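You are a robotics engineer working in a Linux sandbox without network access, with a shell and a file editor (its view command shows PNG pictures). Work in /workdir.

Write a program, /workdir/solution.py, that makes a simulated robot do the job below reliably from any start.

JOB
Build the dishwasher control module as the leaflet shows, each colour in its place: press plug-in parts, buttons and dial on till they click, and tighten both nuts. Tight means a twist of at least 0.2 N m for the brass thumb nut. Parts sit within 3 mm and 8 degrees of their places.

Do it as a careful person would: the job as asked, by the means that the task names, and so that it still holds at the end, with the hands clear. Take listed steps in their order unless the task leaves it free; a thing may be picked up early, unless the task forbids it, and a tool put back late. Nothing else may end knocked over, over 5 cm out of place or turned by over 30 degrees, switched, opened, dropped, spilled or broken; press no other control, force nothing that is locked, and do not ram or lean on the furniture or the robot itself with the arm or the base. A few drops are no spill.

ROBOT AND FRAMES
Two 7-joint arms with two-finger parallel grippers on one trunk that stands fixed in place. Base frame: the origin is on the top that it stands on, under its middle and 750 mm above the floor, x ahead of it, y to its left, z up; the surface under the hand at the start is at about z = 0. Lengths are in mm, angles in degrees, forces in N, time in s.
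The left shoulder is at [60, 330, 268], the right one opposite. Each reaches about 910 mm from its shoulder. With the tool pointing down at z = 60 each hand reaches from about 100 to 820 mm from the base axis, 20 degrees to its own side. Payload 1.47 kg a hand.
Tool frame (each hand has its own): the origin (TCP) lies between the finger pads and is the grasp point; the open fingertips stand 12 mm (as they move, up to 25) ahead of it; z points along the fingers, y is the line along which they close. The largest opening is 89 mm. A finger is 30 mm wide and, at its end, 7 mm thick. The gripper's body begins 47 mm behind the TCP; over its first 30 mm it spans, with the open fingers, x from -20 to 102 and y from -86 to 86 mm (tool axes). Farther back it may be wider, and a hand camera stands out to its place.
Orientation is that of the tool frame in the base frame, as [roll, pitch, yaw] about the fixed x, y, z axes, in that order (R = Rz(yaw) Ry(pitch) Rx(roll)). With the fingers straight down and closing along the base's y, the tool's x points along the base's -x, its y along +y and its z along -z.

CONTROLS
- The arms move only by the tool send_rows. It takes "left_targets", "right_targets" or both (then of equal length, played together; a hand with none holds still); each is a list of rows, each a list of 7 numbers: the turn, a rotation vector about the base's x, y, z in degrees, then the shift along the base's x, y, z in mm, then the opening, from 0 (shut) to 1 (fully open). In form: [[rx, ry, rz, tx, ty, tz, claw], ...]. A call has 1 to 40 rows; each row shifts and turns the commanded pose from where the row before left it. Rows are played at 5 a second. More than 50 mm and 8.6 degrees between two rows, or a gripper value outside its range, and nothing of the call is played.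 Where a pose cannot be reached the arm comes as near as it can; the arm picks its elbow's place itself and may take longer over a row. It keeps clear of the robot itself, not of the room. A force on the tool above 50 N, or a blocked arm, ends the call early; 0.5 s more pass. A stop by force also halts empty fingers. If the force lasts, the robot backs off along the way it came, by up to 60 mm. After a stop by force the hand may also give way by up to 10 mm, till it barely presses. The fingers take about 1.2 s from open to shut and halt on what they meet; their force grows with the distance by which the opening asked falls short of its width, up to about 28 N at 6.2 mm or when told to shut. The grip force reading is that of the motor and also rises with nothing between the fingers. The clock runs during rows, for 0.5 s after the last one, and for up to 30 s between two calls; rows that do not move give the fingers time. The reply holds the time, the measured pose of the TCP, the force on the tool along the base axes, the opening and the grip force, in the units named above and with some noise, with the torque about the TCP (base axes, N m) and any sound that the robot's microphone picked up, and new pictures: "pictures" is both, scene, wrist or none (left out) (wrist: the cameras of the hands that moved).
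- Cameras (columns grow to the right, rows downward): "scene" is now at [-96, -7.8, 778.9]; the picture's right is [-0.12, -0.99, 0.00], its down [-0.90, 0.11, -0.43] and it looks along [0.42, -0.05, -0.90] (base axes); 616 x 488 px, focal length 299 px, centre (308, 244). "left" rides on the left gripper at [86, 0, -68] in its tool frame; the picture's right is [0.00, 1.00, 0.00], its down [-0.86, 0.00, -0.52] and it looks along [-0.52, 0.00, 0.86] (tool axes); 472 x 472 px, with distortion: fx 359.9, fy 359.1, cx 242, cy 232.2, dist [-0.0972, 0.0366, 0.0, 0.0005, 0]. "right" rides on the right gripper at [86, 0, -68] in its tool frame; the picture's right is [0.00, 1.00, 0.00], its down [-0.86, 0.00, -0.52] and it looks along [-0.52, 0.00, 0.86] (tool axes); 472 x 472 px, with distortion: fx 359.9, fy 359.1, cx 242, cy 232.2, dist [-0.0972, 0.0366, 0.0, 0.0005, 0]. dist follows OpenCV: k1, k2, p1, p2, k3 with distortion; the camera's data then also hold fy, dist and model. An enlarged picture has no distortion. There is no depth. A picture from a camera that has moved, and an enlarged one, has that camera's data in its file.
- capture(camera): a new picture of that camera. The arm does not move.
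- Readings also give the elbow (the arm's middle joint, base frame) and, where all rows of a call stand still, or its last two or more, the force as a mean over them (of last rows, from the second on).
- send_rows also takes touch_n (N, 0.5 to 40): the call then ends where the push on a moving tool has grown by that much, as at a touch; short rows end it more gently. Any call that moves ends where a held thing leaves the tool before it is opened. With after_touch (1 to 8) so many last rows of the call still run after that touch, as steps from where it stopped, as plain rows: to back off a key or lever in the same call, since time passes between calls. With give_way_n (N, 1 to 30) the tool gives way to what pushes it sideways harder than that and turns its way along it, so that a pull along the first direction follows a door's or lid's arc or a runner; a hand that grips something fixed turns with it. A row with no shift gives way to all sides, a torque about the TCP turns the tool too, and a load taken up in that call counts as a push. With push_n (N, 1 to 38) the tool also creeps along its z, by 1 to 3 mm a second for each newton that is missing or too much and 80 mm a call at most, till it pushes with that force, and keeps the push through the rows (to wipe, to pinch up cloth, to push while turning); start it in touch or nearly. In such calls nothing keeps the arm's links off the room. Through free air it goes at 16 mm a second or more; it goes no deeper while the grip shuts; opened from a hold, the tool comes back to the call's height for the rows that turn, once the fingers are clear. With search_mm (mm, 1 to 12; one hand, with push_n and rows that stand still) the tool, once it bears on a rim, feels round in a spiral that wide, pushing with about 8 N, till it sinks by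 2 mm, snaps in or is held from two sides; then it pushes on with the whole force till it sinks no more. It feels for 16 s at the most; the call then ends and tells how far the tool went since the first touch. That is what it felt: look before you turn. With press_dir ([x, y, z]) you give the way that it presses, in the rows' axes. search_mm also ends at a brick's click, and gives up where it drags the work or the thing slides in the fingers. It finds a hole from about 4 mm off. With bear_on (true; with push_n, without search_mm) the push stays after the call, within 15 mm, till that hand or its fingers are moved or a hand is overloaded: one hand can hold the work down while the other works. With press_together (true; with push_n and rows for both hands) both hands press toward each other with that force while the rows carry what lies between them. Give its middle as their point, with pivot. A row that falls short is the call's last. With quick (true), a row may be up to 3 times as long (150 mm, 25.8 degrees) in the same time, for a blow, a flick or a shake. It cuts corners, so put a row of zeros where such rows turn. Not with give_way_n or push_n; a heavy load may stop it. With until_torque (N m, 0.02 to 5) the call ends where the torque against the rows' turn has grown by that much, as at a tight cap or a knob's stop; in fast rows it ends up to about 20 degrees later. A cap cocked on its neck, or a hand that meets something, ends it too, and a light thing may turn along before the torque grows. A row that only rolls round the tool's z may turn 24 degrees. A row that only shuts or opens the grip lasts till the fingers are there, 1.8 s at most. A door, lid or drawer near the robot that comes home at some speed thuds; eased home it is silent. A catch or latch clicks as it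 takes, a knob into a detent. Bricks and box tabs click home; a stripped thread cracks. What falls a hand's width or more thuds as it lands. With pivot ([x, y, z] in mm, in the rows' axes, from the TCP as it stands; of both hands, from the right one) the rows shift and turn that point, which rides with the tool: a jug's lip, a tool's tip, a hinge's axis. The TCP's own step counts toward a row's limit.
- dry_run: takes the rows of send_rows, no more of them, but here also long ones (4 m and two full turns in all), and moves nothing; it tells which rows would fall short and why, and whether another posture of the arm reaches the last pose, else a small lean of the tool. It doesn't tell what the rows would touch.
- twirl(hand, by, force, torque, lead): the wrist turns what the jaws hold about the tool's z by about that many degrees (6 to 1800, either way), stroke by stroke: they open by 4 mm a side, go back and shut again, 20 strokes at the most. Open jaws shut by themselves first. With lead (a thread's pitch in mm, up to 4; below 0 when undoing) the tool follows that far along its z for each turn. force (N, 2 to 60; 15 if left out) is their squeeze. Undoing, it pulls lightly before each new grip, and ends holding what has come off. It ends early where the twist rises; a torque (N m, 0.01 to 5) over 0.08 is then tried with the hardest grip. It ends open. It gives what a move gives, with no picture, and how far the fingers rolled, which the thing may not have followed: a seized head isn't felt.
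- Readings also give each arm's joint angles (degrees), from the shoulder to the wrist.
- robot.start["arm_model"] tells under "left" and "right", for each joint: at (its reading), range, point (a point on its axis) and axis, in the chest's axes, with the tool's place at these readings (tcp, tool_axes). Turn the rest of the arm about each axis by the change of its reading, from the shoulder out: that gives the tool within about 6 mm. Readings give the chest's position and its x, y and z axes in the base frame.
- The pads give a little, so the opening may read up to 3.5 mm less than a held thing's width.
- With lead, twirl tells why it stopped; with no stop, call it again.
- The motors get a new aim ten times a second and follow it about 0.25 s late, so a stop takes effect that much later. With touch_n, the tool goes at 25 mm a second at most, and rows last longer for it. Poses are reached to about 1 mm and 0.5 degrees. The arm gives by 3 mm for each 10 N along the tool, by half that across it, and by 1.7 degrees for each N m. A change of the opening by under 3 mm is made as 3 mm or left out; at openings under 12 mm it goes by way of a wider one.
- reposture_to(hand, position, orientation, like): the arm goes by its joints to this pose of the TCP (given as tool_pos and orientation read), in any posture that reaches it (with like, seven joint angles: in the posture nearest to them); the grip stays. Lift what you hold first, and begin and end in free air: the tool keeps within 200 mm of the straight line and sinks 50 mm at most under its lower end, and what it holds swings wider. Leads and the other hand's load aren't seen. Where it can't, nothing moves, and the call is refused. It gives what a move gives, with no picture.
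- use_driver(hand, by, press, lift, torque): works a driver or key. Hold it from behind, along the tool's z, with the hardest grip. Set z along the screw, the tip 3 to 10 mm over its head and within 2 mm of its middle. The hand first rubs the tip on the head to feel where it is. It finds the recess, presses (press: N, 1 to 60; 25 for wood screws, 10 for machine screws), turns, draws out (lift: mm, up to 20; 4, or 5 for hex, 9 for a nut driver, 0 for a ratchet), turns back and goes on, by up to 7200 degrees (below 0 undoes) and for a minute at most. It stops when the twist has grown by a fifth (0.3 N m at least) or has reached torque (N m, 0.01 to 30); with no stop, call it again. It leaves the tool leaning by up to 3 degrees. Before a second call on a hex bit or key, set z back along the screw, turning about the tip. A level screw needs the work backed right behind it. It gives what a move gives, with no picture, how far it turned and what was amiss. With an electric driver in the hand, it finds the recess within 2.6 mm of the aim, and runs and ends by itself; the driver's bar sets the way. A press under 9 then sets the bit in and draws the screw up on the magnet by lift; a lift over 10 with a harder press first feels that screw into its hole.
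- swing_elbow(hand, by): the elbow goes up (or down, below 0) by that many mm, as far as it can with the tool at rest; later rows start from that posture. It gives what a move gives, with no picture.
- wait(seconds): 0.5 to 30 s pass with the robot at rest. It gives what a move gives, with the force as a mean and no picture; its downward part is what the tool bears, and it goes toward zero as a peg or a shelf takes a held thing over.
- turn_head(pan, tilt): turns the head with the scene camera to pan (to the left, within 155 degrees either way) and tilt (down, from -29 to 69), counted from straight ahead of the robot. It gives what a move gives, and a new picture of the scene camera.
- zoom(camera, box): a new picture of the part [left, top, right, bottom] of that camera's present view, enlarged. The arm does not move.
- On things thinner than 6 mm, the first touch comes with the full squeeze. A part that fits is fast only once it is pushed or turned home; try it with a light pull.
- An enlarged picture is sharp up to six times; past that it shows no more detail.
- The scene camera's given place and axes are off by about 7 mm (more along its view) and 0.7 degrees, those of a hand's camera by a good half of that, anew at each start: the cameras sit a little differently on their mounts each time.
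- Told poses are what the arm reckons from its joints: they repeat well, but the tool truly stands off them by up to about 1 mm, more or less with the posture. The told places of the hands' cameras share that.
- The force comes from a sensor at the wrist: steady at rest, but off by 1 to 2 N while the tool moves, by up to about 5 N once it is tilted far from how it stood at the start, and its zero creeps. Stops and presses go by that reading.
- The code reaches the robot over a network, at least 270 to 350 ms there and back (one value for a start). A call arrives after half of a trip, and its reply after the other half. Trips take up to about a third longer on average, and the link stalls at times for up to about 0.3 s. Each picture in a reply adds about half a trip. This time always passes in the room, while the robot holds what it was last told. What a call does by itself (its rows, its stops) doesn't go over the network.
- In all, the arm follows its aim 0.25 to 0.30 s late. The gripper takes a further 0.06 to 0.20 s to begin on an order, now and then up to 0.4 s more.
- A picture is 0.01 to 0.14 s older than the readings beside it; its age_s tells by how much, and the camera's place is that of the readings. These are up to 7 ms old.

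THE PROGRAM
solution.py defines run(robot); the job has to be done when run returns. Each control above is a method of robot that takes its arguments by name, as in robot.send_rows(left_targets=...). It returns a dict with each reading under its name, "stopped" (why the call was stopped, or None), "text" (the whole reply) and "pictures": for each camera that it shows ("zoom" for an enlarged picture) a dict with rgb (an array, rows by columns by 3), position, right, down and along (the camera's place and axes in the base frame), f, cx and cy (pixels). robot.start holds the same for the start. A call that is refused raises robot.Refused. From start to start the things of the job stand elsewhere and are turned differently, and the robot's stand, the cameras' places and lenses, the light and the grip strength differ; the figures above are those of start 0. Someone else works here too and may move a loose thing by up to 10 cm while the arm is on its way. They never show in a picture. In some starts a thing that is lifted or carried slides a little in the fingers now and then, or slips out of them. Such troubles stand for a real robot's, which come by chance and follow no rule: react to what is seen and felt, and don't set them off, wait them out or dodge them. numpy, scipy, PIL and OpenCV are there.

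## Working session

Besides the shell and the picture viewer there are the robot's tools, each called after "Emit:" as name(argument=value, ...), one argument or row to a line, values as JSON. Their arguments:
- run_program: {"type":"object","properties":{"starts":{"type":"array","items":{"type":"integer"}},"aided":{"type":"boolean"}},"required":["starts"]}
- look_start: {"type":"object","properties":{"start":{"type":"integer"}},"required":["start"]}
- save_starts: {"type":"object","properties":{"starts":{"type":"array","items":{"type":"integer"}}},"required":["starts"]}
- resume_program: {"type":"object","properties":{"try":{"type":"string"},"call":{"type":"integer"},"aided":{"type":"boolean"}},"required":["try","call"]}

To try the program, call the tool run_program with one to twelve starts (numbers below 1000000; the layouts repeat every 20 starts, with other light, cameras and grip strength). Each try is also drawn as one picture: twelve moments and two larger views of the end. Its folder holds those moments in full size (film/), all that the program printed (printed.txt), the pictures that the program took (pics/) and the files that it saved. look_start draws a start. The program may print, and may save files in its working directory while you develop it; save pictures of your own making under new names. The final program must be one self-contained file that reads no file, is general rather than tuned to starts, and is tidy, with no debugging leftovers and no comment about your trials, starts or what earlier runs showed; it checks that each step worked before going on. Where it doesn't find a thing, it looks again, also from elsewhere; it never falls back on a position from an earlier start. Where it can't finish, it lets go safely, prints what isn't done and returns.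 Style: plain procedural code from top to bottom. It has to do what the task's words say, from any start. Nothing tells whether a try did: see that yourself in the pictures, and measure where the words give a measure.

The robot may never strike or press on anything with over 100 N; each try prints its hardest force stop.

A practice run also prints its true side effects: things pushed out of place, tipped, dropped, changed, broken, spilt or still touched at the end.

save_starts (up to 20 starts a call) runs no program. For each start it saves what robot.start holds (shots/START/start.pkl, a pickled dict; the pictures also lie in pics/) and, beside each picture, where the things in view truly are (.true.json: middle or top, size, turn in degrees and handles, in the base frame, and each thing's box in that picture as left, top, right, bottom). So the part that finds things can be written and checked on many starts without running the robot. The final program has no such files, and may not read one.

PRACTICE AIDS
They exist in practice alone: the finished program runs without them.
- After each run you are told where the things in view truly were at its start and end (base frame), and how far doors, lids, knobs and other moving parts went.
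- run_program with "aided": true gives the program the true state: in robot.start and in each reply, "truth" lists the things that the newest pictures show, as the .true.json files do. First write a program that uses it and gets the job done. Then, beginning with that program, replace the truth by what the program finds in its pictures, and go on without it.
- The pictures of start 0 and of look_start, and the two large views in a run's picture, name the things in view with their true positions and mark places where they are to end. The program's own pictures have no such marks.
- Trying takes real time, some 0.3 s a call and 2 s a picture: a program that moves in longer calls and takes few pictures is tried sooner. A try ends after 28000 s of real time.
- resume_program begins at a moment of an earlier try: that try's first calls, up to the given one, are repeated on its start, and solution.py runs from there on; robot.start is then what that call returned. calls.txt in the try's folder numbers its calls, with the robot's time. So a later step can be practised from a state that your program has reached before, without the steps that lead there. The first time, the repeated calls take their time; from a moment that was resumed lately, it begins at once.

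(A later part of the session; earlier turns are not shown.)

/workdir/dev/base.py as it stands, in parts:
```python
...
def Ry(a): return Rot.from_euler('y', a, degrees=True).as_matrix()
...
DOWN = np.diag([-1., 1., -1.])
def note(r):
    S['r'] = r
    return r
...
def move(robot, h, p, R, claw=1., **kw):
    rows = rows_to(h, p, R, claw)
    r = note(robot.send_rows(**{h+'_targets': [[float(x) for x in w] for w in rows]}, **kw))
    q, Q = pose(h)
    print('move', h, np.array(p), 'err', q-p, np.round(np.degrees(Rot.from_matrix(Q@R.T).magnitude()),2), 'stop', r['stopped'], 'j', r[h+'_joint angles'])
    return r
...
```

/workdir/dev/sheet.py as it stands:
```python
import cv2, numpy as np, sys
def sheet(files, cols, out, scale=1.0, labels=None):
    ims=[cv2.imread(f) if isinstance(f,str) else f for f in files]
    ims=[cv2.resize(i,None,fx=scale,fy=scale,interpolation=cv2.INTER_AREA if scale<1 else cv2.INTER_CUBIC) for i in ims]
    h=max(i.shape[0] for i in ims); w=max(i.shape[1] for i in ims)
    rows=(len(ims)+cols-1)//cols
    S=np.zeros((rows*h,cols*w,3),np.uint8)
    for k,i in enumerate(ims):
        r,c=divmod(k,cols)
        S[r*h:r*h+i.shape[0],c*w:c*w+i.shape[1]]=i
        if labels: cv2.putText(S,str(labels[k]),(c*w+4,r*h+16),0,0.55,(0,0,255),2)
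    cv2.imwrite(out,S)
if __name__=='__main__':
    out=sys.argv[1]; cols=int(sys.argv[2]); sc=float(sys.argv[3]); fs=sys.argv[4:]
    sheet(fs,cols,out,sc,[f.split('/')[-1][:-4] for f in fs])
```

View /workdir/dev/s1.png

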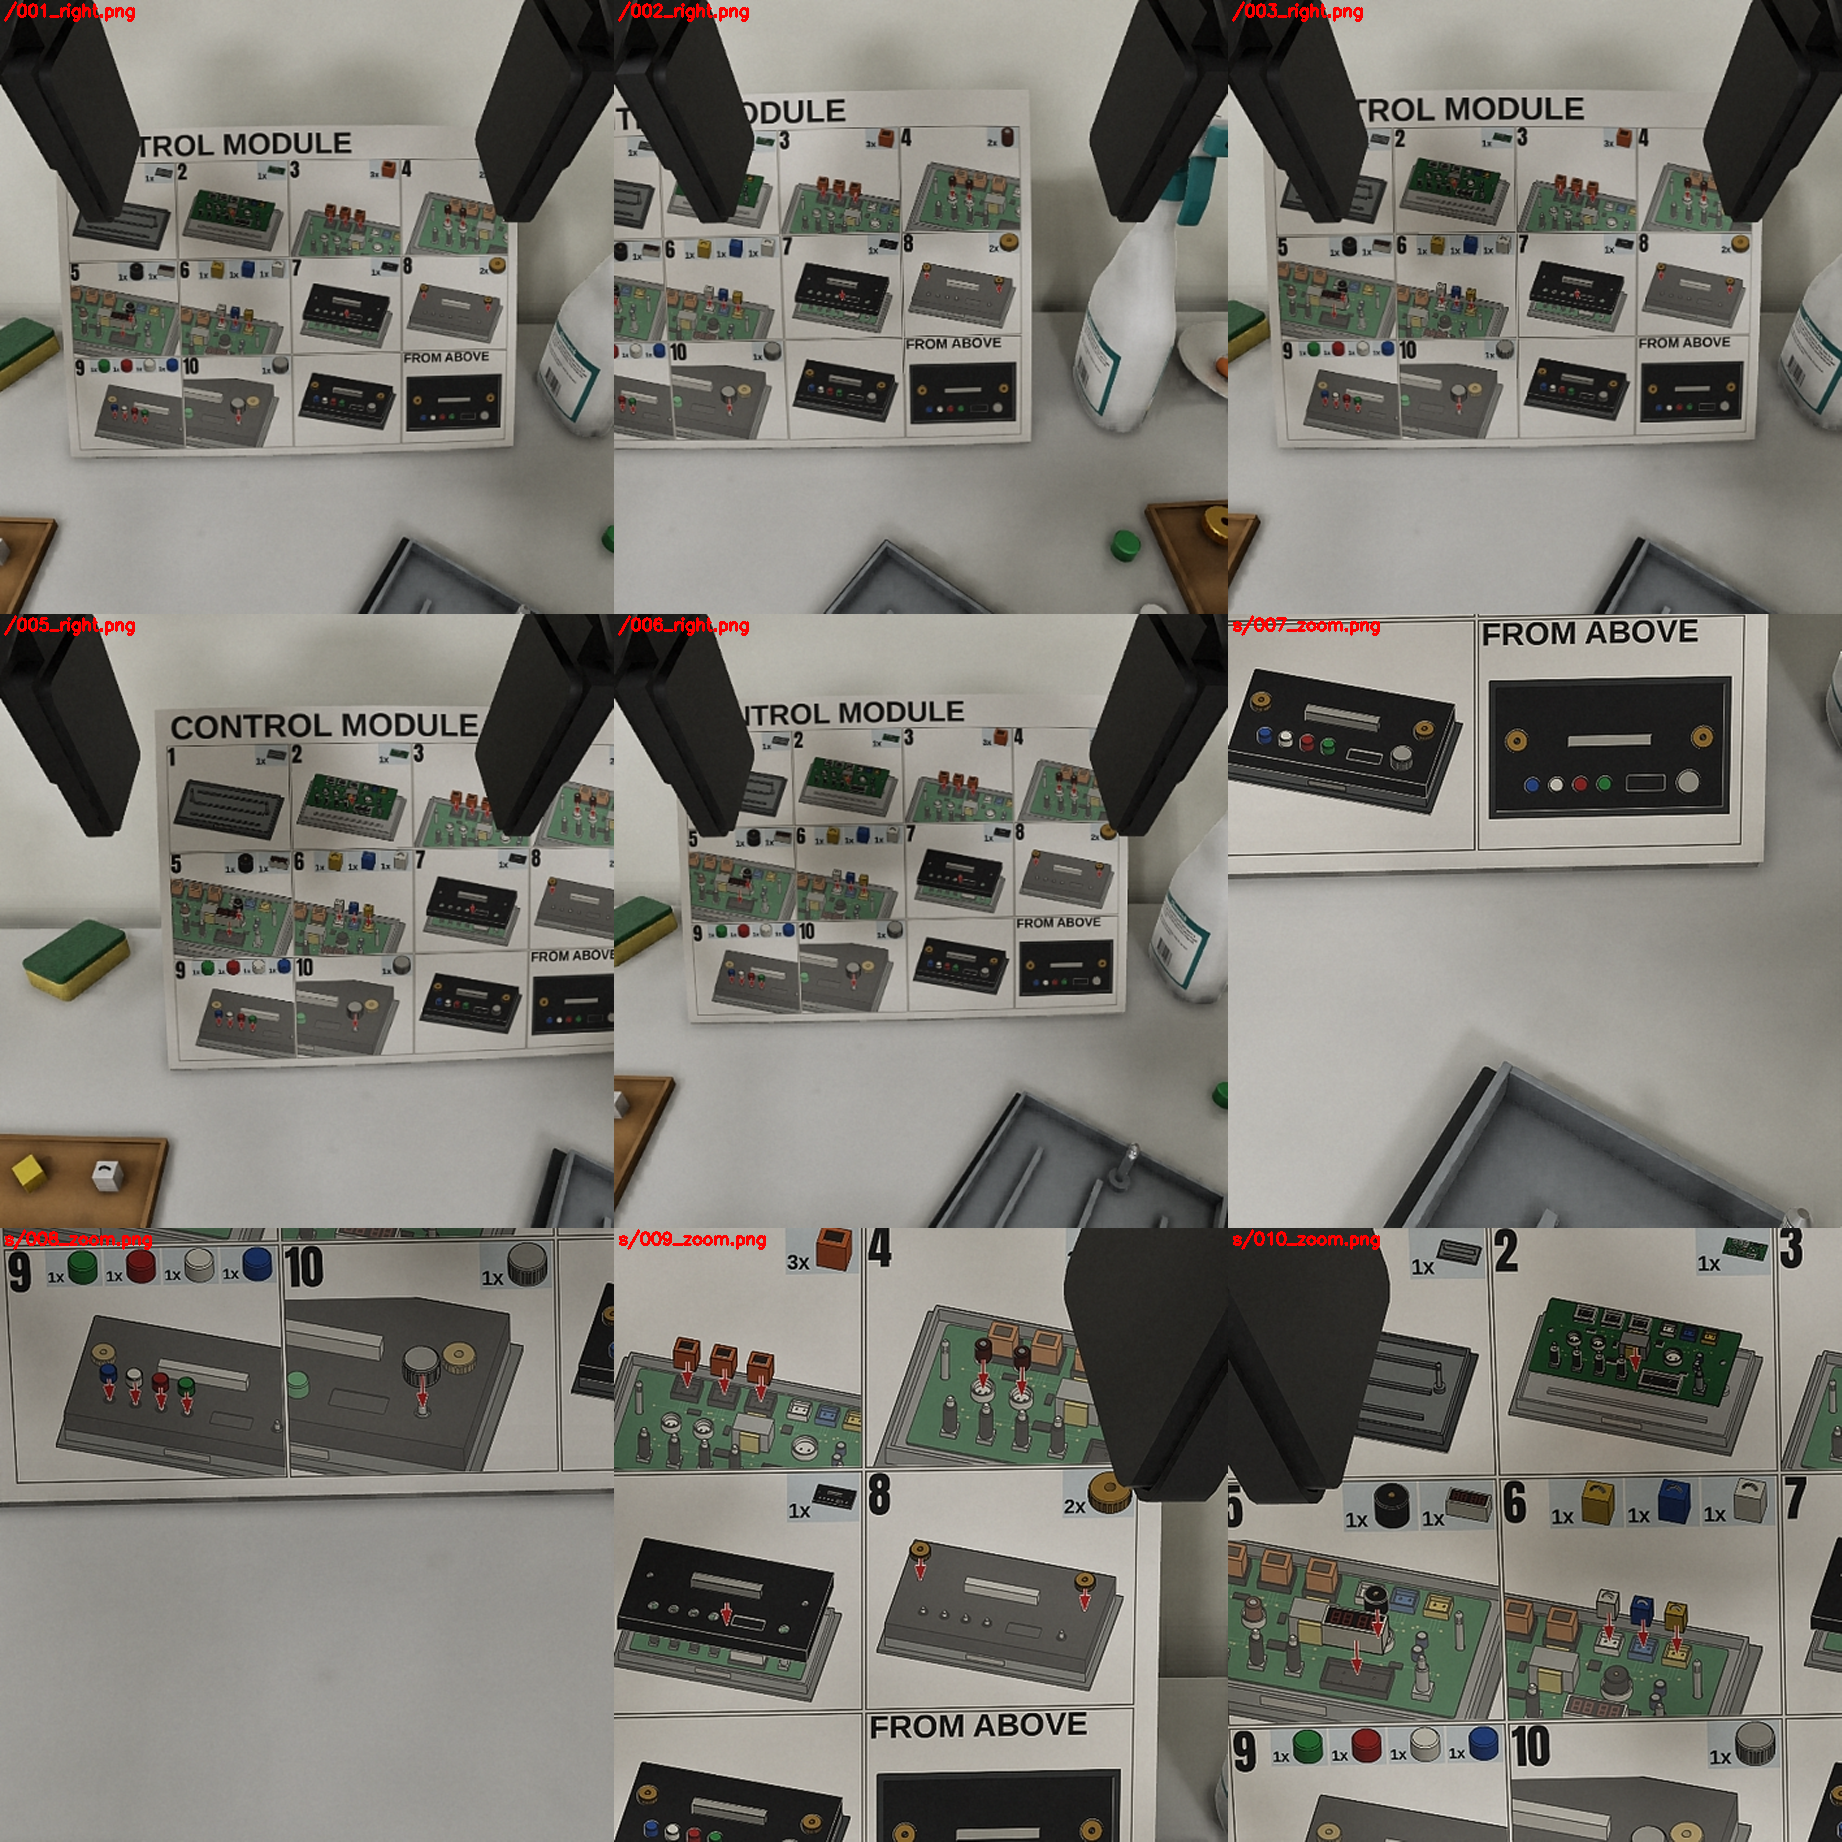

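```bash
cd /workdir; cat >> dev/base.py <<'E'
CAM_P = np.array([86.4, 0, -67.5])
def project(c, P):
    P = np.atleast_2d(np.array(P, float)) - c['position']
    z = P @ c['along']; x = P @ c['right'] / z; y = P @ c['down'] / z
    if 'dist' in c:
        k1, k2, p1, p2, k3 = c['dist']; r2 = x*x + y*y
        g = 1 + k1*r2 + k2*r2*r2 + k3*r2**3
        x, y = x*g + 2*p1*x*y + p2*(r2+2*x*x), y*g + p1*(r2+2*y*y) + 2*p2*x*y
    return np.c_[c['cx'] + c['f']*x, c['cy'] + c.get('fy', c['f'])*y]
def zoom_at(robot, h, c, P, size):
    u, v = project(c, P)[0]
    half = max(39.5, size/2 * c['f'] / ((np.array(P)-c['position']) @ c['along']))
    u = np.clip(u, half, 472-half); v = np.clip(v, half, 472-half)
    return robot.zoom(camera=h, box=[float(u-half), float(v-half), float(u+half), float(v+half)])['pictures']['zoom']
def cam_move(robot, h, cpos, R, claw=1., **kw):
    return move(robot, h, np.array(cpos) - R @ CAM_P, R, claw, **kw)
E
cat > dev/e2.py <<'E'
def run(robot):
    note(robot.start)
    R = Ry(-25) @ DOWN
    r = move(robot, 'right', [330, -55, 340], R, pictures='wrist')
    for j in range(3):
        for i in range(4):
            u = 472 - (96 + 85*i); v = 472 - (170 + 73*j)
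            if j == 0 and i in (0, 3): continue
            robot.zoom(camera='right', box=[u-48, v-48, u+48, v+48])
    R = Ry(20) @ DOWN
    r = cam_move(robot, 'right', [230, -117, 380], R, pictures='wrist')
    c = r['pictures']['right']
    for P in ([261,-117,10],[170,-50,10],[350,-180,10]):
        zoom_at(robot, 'right', c, P, 170)
    r = cam_move(robot, 'right', [290, -477, 380], R, pictures='wrist')
    c = r['pictures']['right']
    for P in ([276,-410,30],[276,-540,30],[400,-380,10],[400,-500,10],[400,-580,10]):
        zoom_at(robot, 'right', c, P, 160 if P[2]>20 else 120)
    r = cam_move(robot, 'left', [250, 290, 330], R, pictures='wrist')
    c = r['pictures']['left']
    for P in ([251,230,10],[251,350,10]):
        zoom_at(robot, 'left', c, P, 140)
    for P in ([370,210,10],[370,310,10],[390,470,10],[157,270,0]):
        zoom_at(robot, 'left', c, P, 100)
E
cat dev/base.py dev/e2.py > solution.py
cat > dev/sh.py <<'E'
import sys,glob,cv2; sys.path.insert(0,'/workdir/dev')
from sheet import sheet
# usage: sh.py run first last cols scale [flip]
run=sorted(glob.glob(f'/workdir/runs/{sys.argv[1]}*'))[-1]
fs=sorted(glob.glob(run+'/pics/*.png'),key=lambda f:int(f.split('/')[-1].split('_')[0]))
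a,b=int(sys.argv[2]),int(sys.argv[3])
fs=[f for f in fs if a<=int(f.split('/')[-1].split('_')[0])<=b]
ims=[cv2.imread(f) for f in fs]
if len(sys.argv)>6: ims=[i[::-1,::-1].copy() for i in ims]
sheet(ims,int(sys.argv[4]),'/workdir/dev/s1.png',float(sys.argv[5]),[f.split('/')[-1][:-4] for f in fs])
print(len(fs))
E
```

```text
(no output)
```

Emit:
run_program(
  starts=[0],
)

```text
start 0: the program ran to its end; ended at 21 s after 28 calls; force stops 0; side effects: none; picture: runs/004_start0/film.png
truly, at the start (base frame, mm): control housing middle [261.0, -117.0, 30.0], turned 144.0 degrees; green circuit board middle [251.0, 290.0, 30.0], turned -90.0 degrees; control fascia middle [276.0, -477.0, 29.0], turned -88.0 degrees; plug-in relay middle [421.0, 462.0, 8.0], turned 74.0 degrees; plug-in relay middle [349.0, 342.0, 19.0], turned -90.0 degrees; plug-in relay middle [349.0, 290.0, 19.0], turned -90.0 degrees; round board fuse middle [344.0, 224.0, 14.0], turned -179.0 degrees; round board fuse middle [349.0, 186.0, 17.0], turned -90.0 degrees; timer display middle [364.0, 474.0, 11.0], turned -47.0 degrees; board buzzer middle [397.0, 320.0, 17.0], turned -90.0 degrees; white coding plug middle [397.0, 182.0, 17.0], turned -90.0 degrees; blue coding plug middle [157.0, 270.0, 6.0], turned -89.0 degrees; yellow coding plug middle [399.0, 239.0, 14.0], turned 139.0 degrees; brass thumb nut middle [420.0, -376.0, 16.0], turned -88.0 degrees; brass thumb nut middle [377.0, -441.0, 16.0], turned -90.0 degrees; blue button cap middle [384.0, -600.0, 15.0], turned 21.0 degrees
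truly, at the end (base frame, mm): control housing middle [261.0, -117.0, 30.0], turned 144.0 degrees; green circuit board middle [251.0, 290.0, 30.0], turned -90.0 degrees; control fascia middle [276.0, -477.0, 29.0], turned -88.0 degrees; plug-in relay middle [421.0, 462.0, 8.0], turned 74.0 degrees; plug-in relay middle [349.0, 342.0, 19.0], turned -90.0 degrees; plug-in relay middle [349.0, 290.0, 19.0], turned -90.0 degrees; round board fuse middle [344.0, 224.0, 14.0], turned -179.0 degrees; round board fuse middle [349.0, 186.0, 17.0], turned -90.0 degrees; timer display middle [364.0, 474.0, 11.0], turned -47.0 degrees; board buzzer middle [397.0, 320.0, 17.0], turned -90.0 degrees; white coding plug middle [397.0, 182.0, 17.0], turned -90.0 degrees; blue coding plug middle [157.0, 270.0, 6.0], turned -89.0 degrees; yellow coding plug middle [399.0, 239.0, 14.0], turned 139.0 degrees; brass thumb nut middle [420.0, -376.0, 16.0], turned -88.0 degrees; brass thumb nut middle [377.0, -441.0, 16.0], turned -90.0 degrees; blue button cap middle [384.0, -600.0, 15.0], turned 21.0 degrees
move right [330 -55 340] err [0.1 0.1 0. ] 0.3 stop None j [30.3, -33.4, 20.4, 133.8, -8.6, 61.4, -127.5]
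move right [ 288.1  -117.    287.02] err [0.7  0.8  0.68] 0.51 stop None j [32.5, -18.5, 1.6, 124.6, 11.5, 90.9, -148.1]
move right [ 348.1  -477.    287.02] err [-0.5   0.1   0.18] 0.3 stop None j [53.6, -34.3, -58.6, 118.7, -27.7, 102.2, -175.4]
move left [308.1  290.   237.02] err [ 0.1  -0.2   0.48] 0.32 stop None j [-46.7, -38.7, 43.7, 137.6, 20.5, 93.1, 162.8]
```

```bash
cd /workdir; ls runs/004_start0/pics/*.png | xargs -n1 basename | tr '\n' ' '; python3 dev/sh.py 004 2 13 4 1 f; cp dev/s1.png dev/s2.png;  python3 dev/sh.py 004 14 40 4 1 f
```

```text
000_left.png 000_right.png 000_scene.png 001_right.png 002_zoom.png 003_zoom.png 004_zoom.png 005_zoom.png 006_zoom.png 007_zoom.png 008_zoom.png 010_zoom.png 011_zoom.png 012_zoom.png 013_right.png 014_zoom.png 015_zoom.png 016_zoom.png 018_right.png 019_zoom.png 020_zoom.png 021_zoom.png 022_zoom.png 024_zoom.png 025_left.png 026_zoom.png 027_zoom.png 028_zoom.png 029_zoom.png 030_zoom.png 031_zoom.png 11
16
```

View /workdir/dev/s2.png

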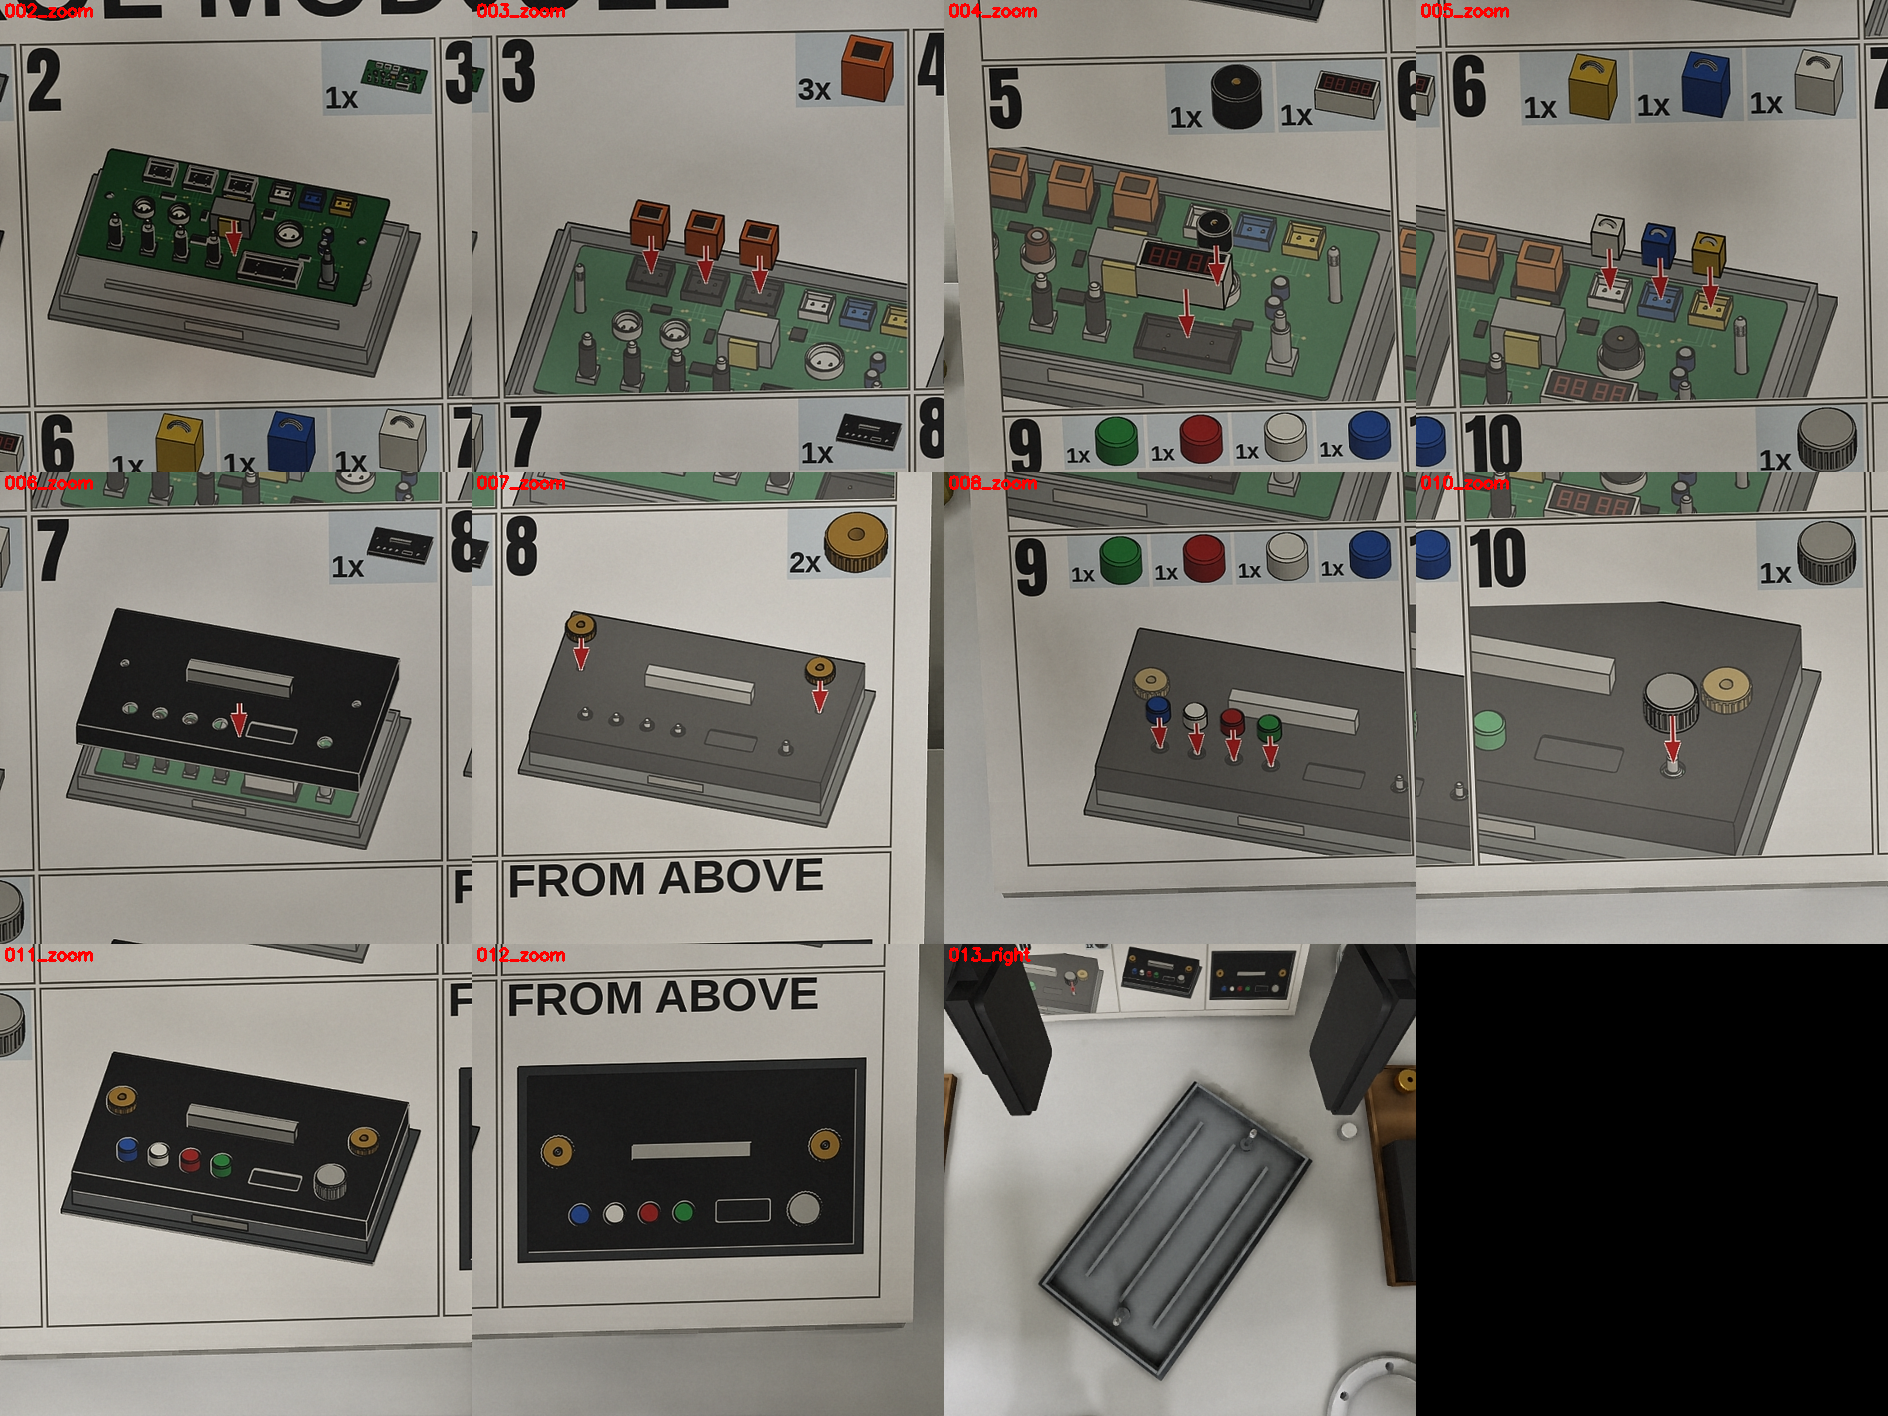

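View /workdir/dev/s1.png

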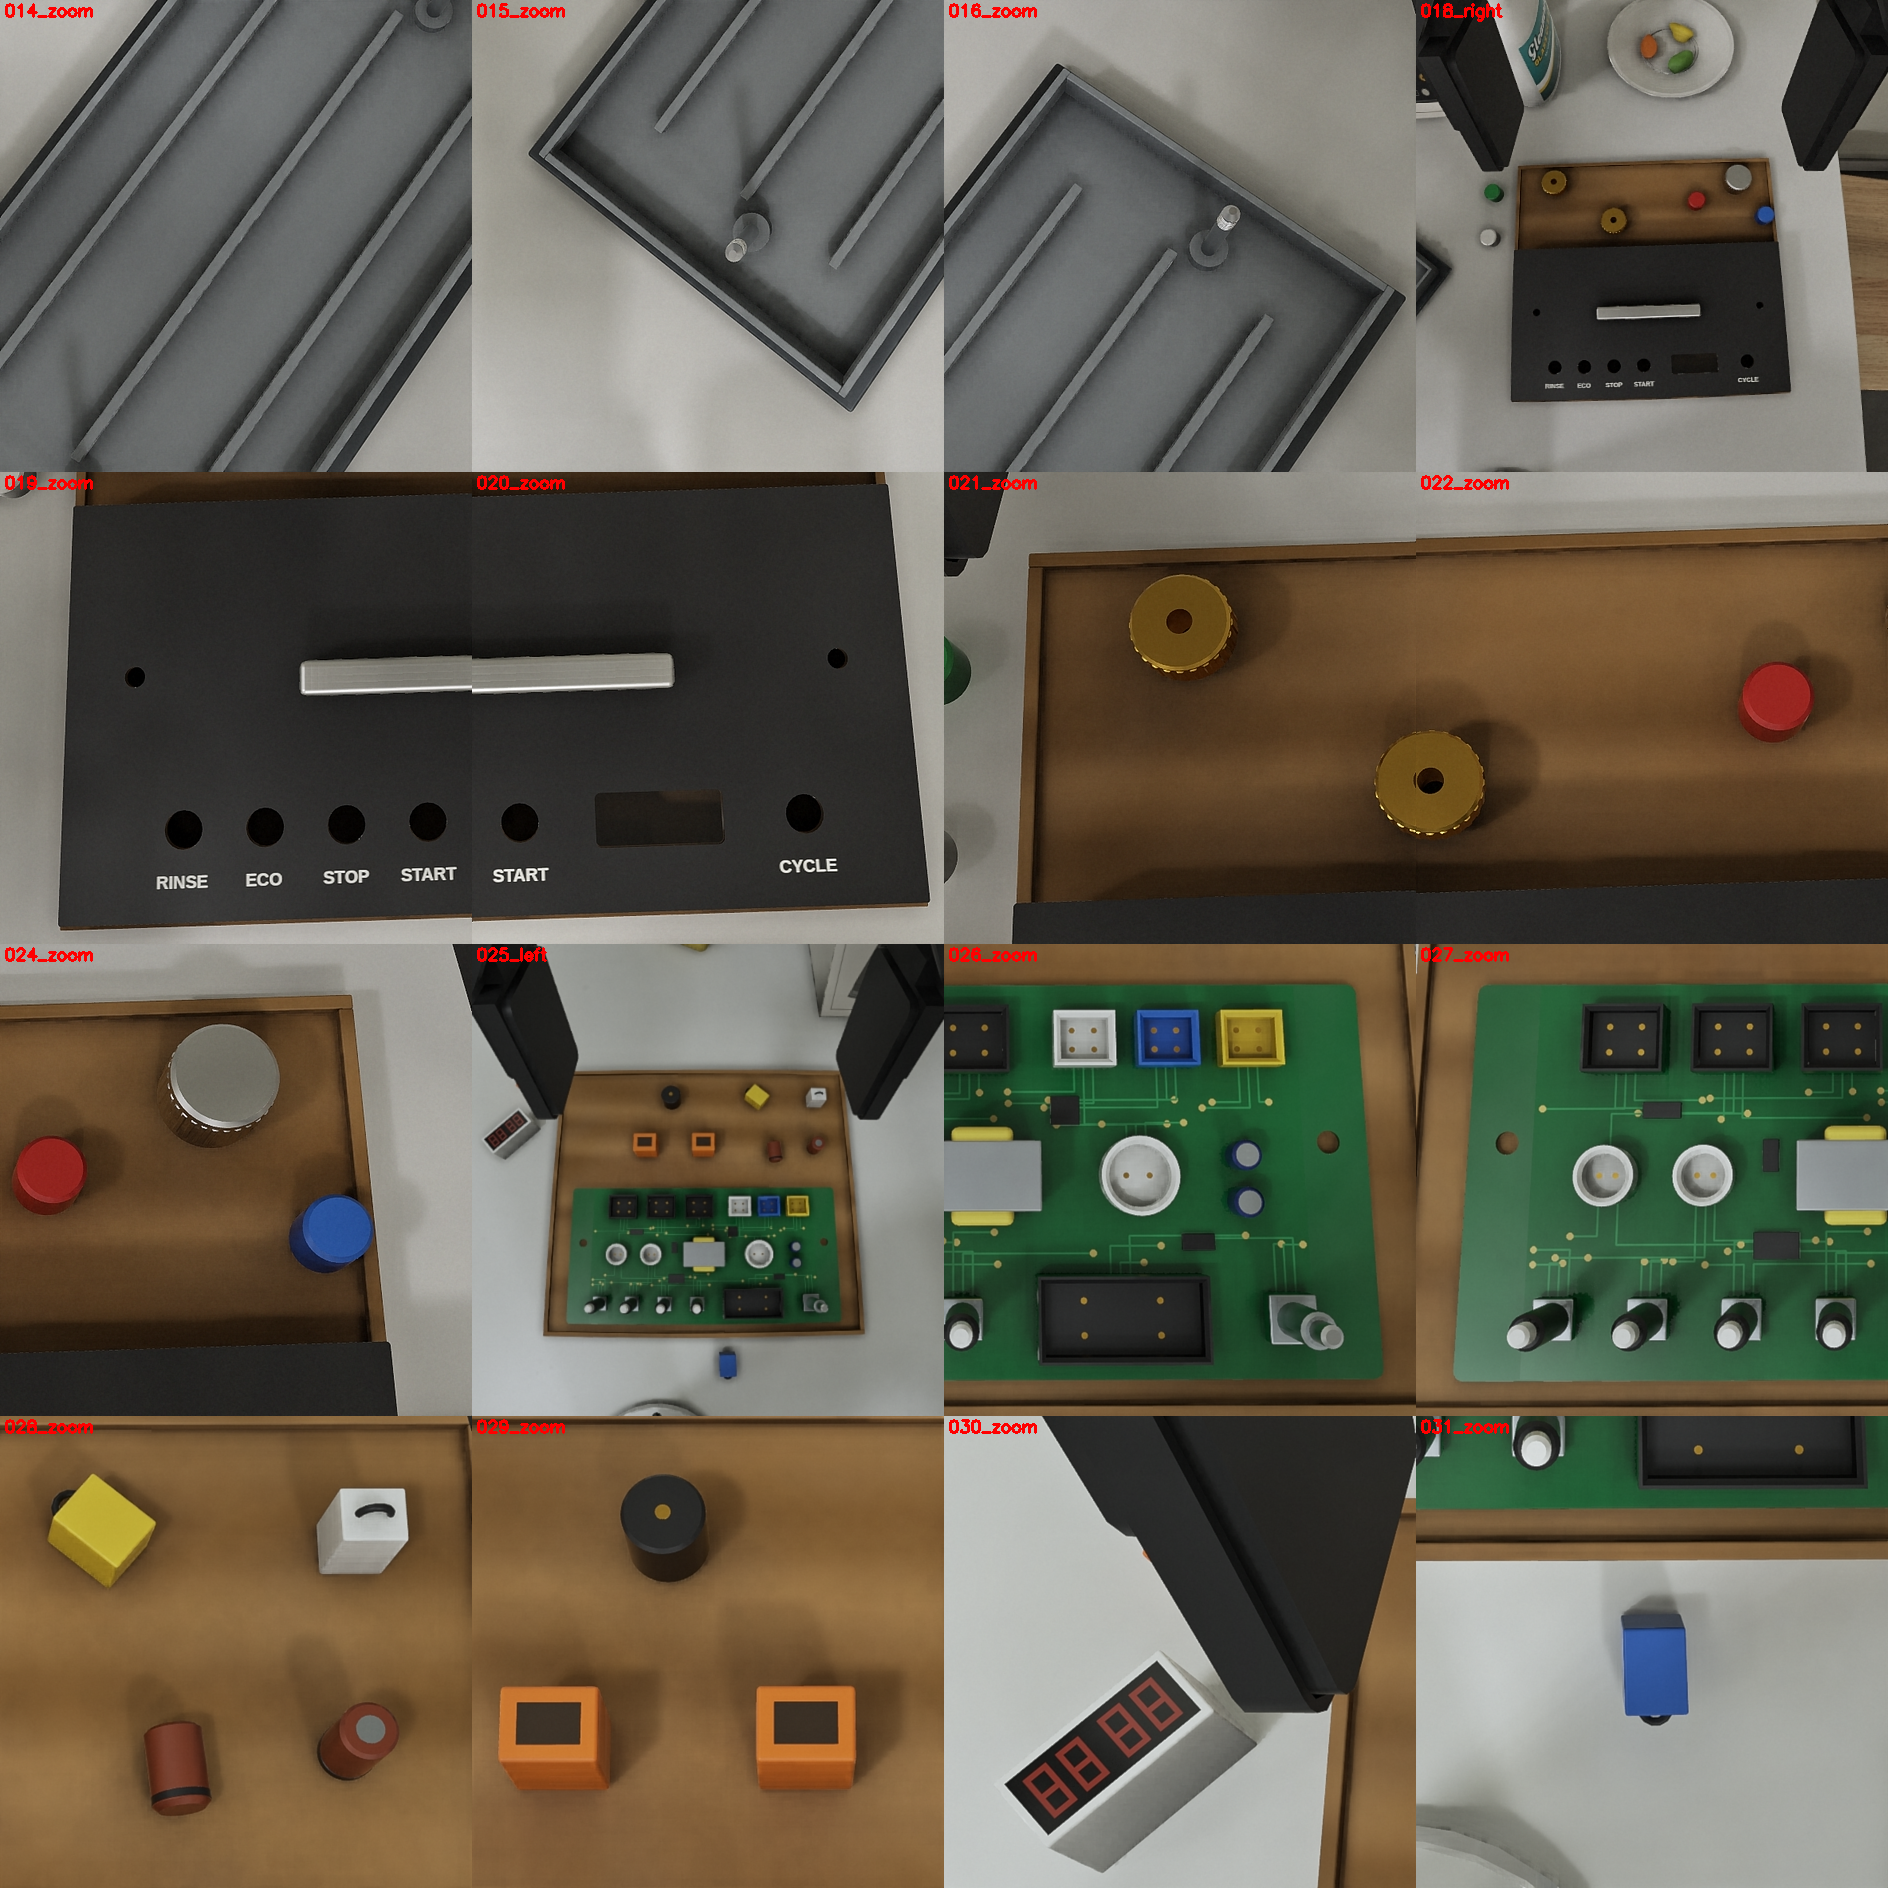

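```bash
cd /workdir; python3 -c "
import sys,cv2; sys.path.insert(0,'dev')
from sheet import sheet
sheet([cv2.imread(f'shots/{i}/pics/000_right.png')[::-1,::-1].copy() for i in range(20)],5,'dev/s1.png',0.8,list(range(20)))
"
```

```text
(no output)
```

View /workdir/dev/s1.png

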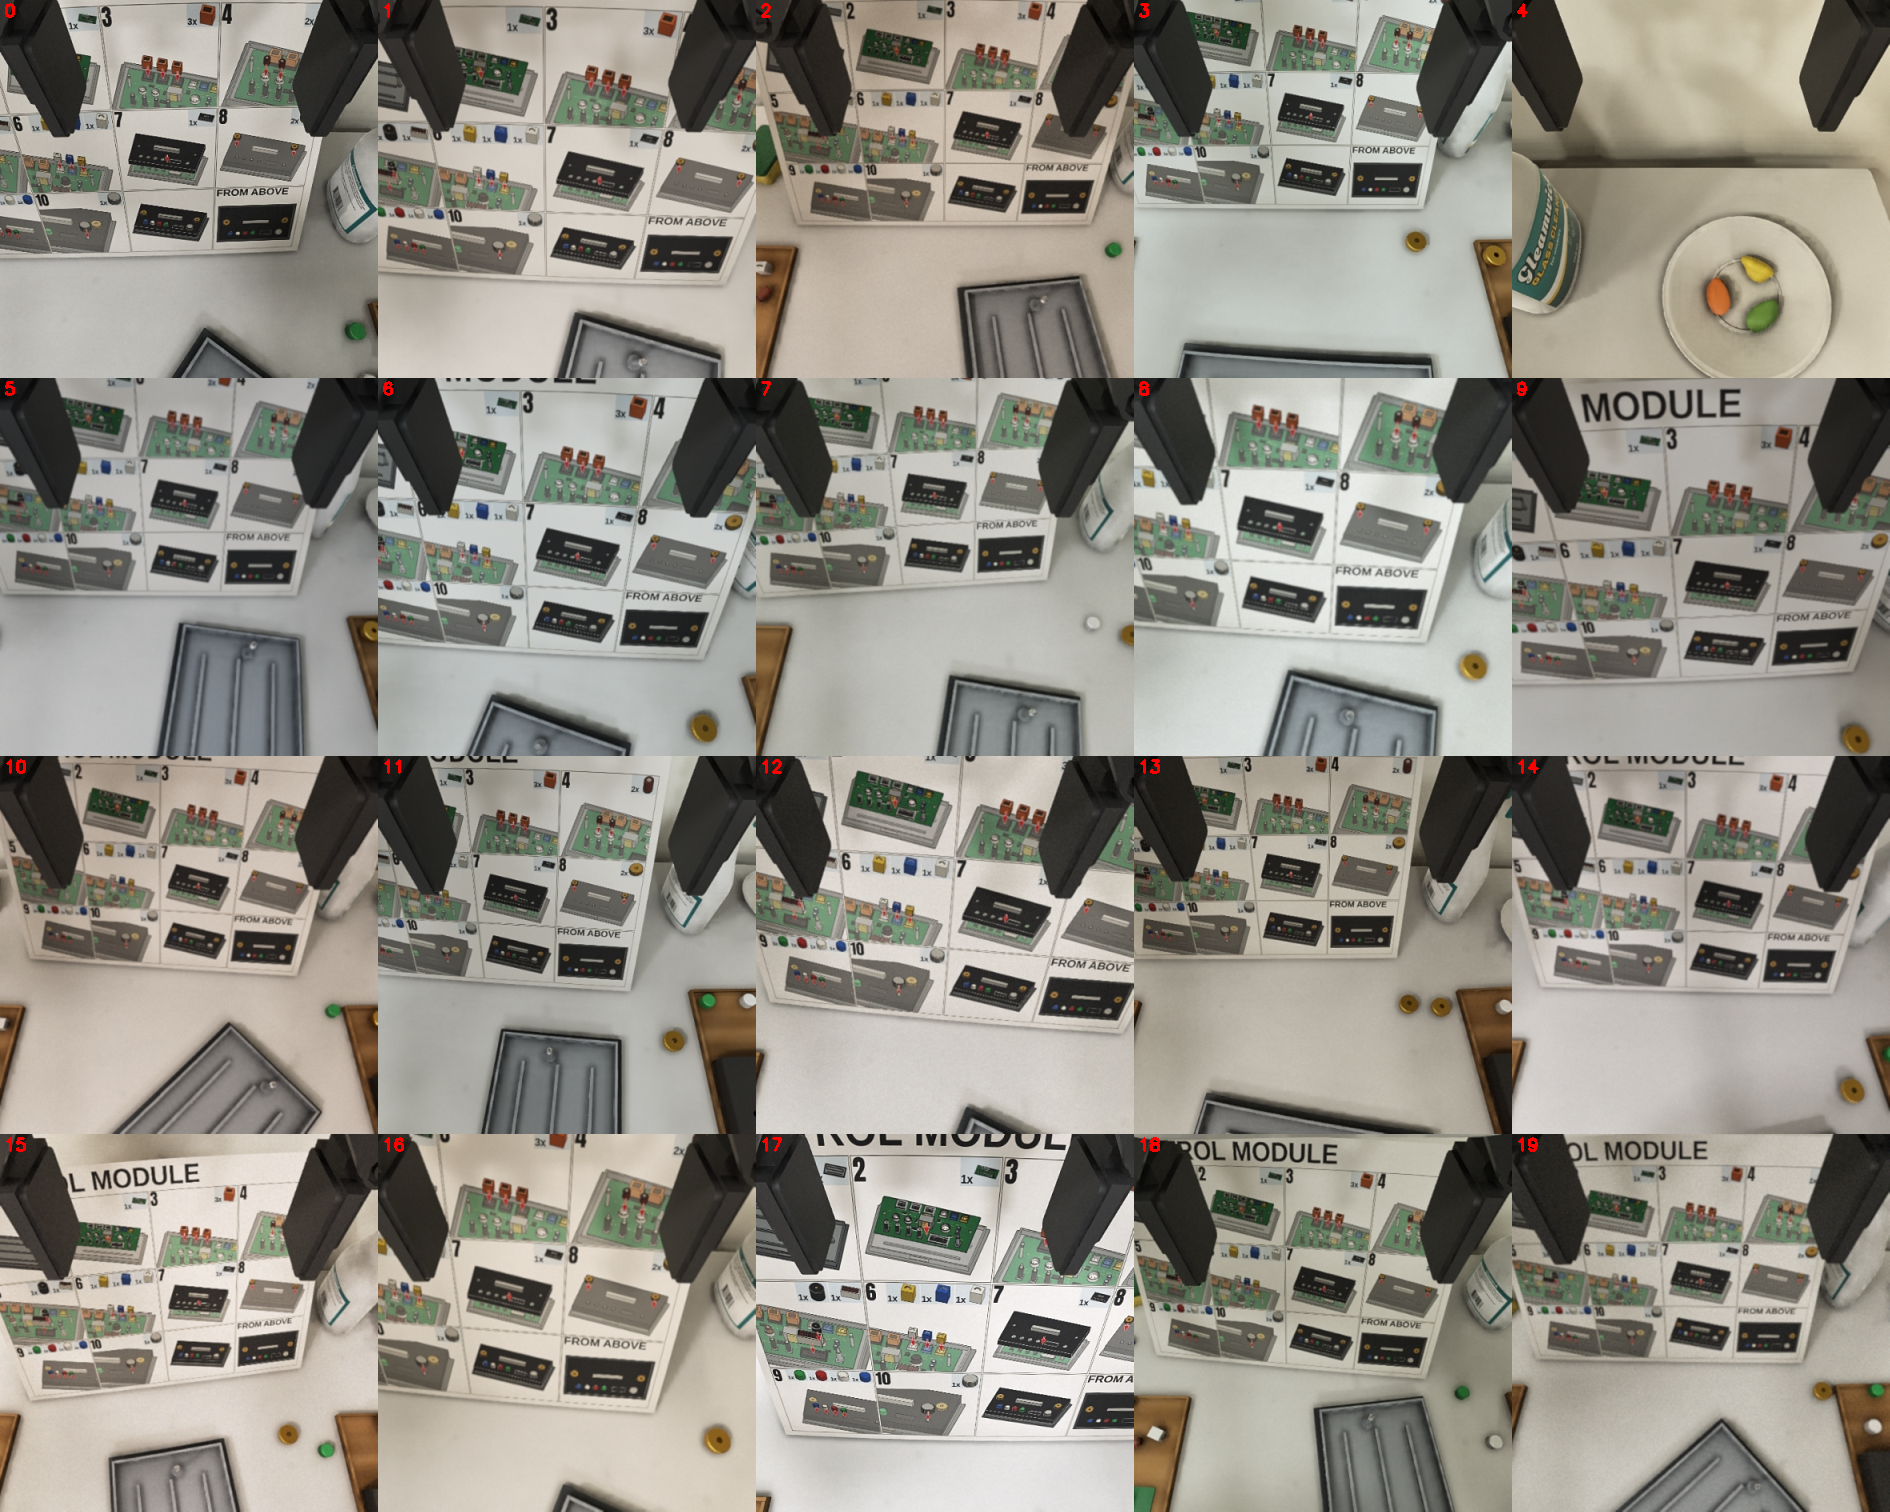

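```bash
cd /workdir; cat > dev/base.py <<'E'
import numpy as np, cv2, time, pickle
from scipy.spatial.transform import Rotation as Rot
np.set_printoptions(precision=2, suppress=True, linewidth=200)
S = {'cmd': {}, 'log': []}
def rpy(o): return Rot.from_euler('xyz', o, degrees=True).as_matrix()
def Rz(a): return Rot.from_euler('z', a, degrees=True).as_matrix()
def Ry(a): return Rot.from_euler('y', a, degrees=True).as_matrix()
def Rx(a): return Rot.from_euler('x', a, degrees=True).as_matrix()
DOWN = np.diag([-1., 1., -1.])
def tool(az, tilt=0.):
    "az: direction of the camera from the tool; tilt>0 raises the camera side"
    return Rz(az) @ Ry(-tilt) @ np.diag([1., -1., -1.])
def note(r, tag=None):
    if 'left_tool_pos' in r: S['r'] = r
    if r.get('pictures'): S['log'].append((tag, {k: v for k, v in S['r'].items() if k not in ('pictures', 'text')}, r['pictures']))
    return r
def pose(h):
    r = S['r']
    return np.array(r[h+'_tool_pos'], float), rpy(r[h+'_orientation'])
def resync(h): S['cmd'][h] = pose(h)
def begin(robot):
    note(robot.start)
    for h in ('left', 'right'): resync(h)
def rows_to(h, p, R, claw, step=45., turn=8., spin=None):
    p0, R0 = S['cmd'][h]
    d = np.array(p, float) - p0
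    if spin is None: spin = 0.
    rv = Rot.from_matrix(Rz(-spin) @ R @ R0.T).as_rotvec(degrees=True)
    n = max(1, int(np.ceil(max(np.linalg.norm(d)/step, (np.linalg.norm(rv)+abs(spin))/turn))))
    Rs = [Rz(spin*k/n) @ Rot.from_rotvec(rv*k/n, degrees=True).as_matrix() for k in range(n+1)]
    return [[float(x) for x in list(Rot.from_matrix(Rs[k+1] @ Rs[k].T).as_rotvec(degrees=True)) + list(d/n) + [claw]] for k in range(n)]
def move(robot, h, p, R, claw=1., step=45., spin=None, still=0, tag=None, **kw):
    rows = rows_to(h, p, R, claw, step, spin=spin) + [[0,0,0,0,0,0,claw]]*still
    while len(rows) > 40:
        note(robot.send_rows(**{h+'_targets': rows[:40]})); rows = rows[40:]
    r = note(robot.send_rows(**{h+'_targets': rows}, **kw), tag)
    S['cmd'][h] = (np.array(p, float), R)
    q, Q = pose(h)
    print('move', h, np.array(p), 'err', q-p, Rot.from_matrix(Q@R.T).as_rotvec(degrees=True), 'stop', r['stopped'], 'j', r[h+'_joint angles'], 'F', r[h+'_force'], 'o', r[h+'_opening'], r[h+'_grip_force'])
    extra = [l for l in r['text'].split('\n') if not l.startswith(('left_', 'right_', 'clock', 'chest', 'head'))]
    if extra: print('    ', extra)
    if r['stopped']: resync(h)
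    return r
def save(name='log'):
    pickle.dump(S['log'], open(name+'.pkl','wb'))
CAM_P = np.array([86.4, 0, -67.5])
def project(c, P):
    P = np.atleast_2d(np.array(P, float)) - c['position']
    z = P @ c['along']; x = P @ c['right'] / z; y = P @ c['down'] / z
    if 'dist' in c:
        k1, k2, p1, p2, k3 = c['dist']; r2 = x*x + y*y
        g = 1 + k1*r2 + k2*r2*r2 + k3*r2**3
        x, y = x*g + 2*p1*x*y + p2*(r2+2*x*x), y*g + p1*(r2+2*y*y) + 2*p2*x*y
    return np.c_[c['cx'] + c['f']*x, c['cy'] + c.get('fy', c['f'])*y]
def zoom_at(robot, h, c, P, size, tag=None):
    u, v = project(c, P)[0]
    half = min(236, max(39.5, size/2 * c['f'] / ((np.array(P)-c['position']) @ c['along'])))
    u = np.clip(u, half, 472-half); v = np.clip(v, half, 472-half)
    return note(robot.zoom(camera=h, box=[float(u-half), float(v-half), float(u+half), float(v+half)]), tag)['pictures']['zoom']
def cam_move(robot, h, cpos, R, claw=1., **kw):
    return move(robot, h, np.array(cpos) - R @ CAM_P, R, claw, **kw)
def aim(robot, h, P, dist, R, claw=1., **kw):
    "put the camera so that its axis passes through P"
    a = R @ np.array([-0.5153, 0, 0.857])
    return cam_move(robot, h, np.array(P) - dist*a, R, claw, **kw)
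def cap(robot, h, tag=None):
    return note(robot.capture(camera=h), tag)['pictures'][h]
E
cat > dev/e3.py <<'E'
def run(robot):
    begin(robot)
    # right camera looks horizontally at the left gripper
    move(robot, 'left', [330, 180, 200], tool(180), still=1)
    Rr = tool(-90, -59)
    r = cam_move(robot, 'right', [330, -150, 260], Rr, spin=90, still=1)
    print(r['text'])
    for claw in (1., .5, .25, 0.):
        move(robot, 'left', [330, 180, 200], tool(180), claw, still=3)
        c = cap(robot, 'right', 'side')
        zoom_at(robot, 'right', c, [330, 180, 215], 110, 'side')
        cap(robot, 'left', 'own')
    for claw in (0., .25, .5, 1.):
        move(robot, 'left', [330, 180, 200], tool(90), claw, still=3)
        c = cap(robot, 'right', 'front')
        zoom_at(robot, 'right', c, [330, 180, 230], 160, 'front')
    save()
E
cat dev/base.py dev/e3.py > solution.py
```

```text
(no output)
```

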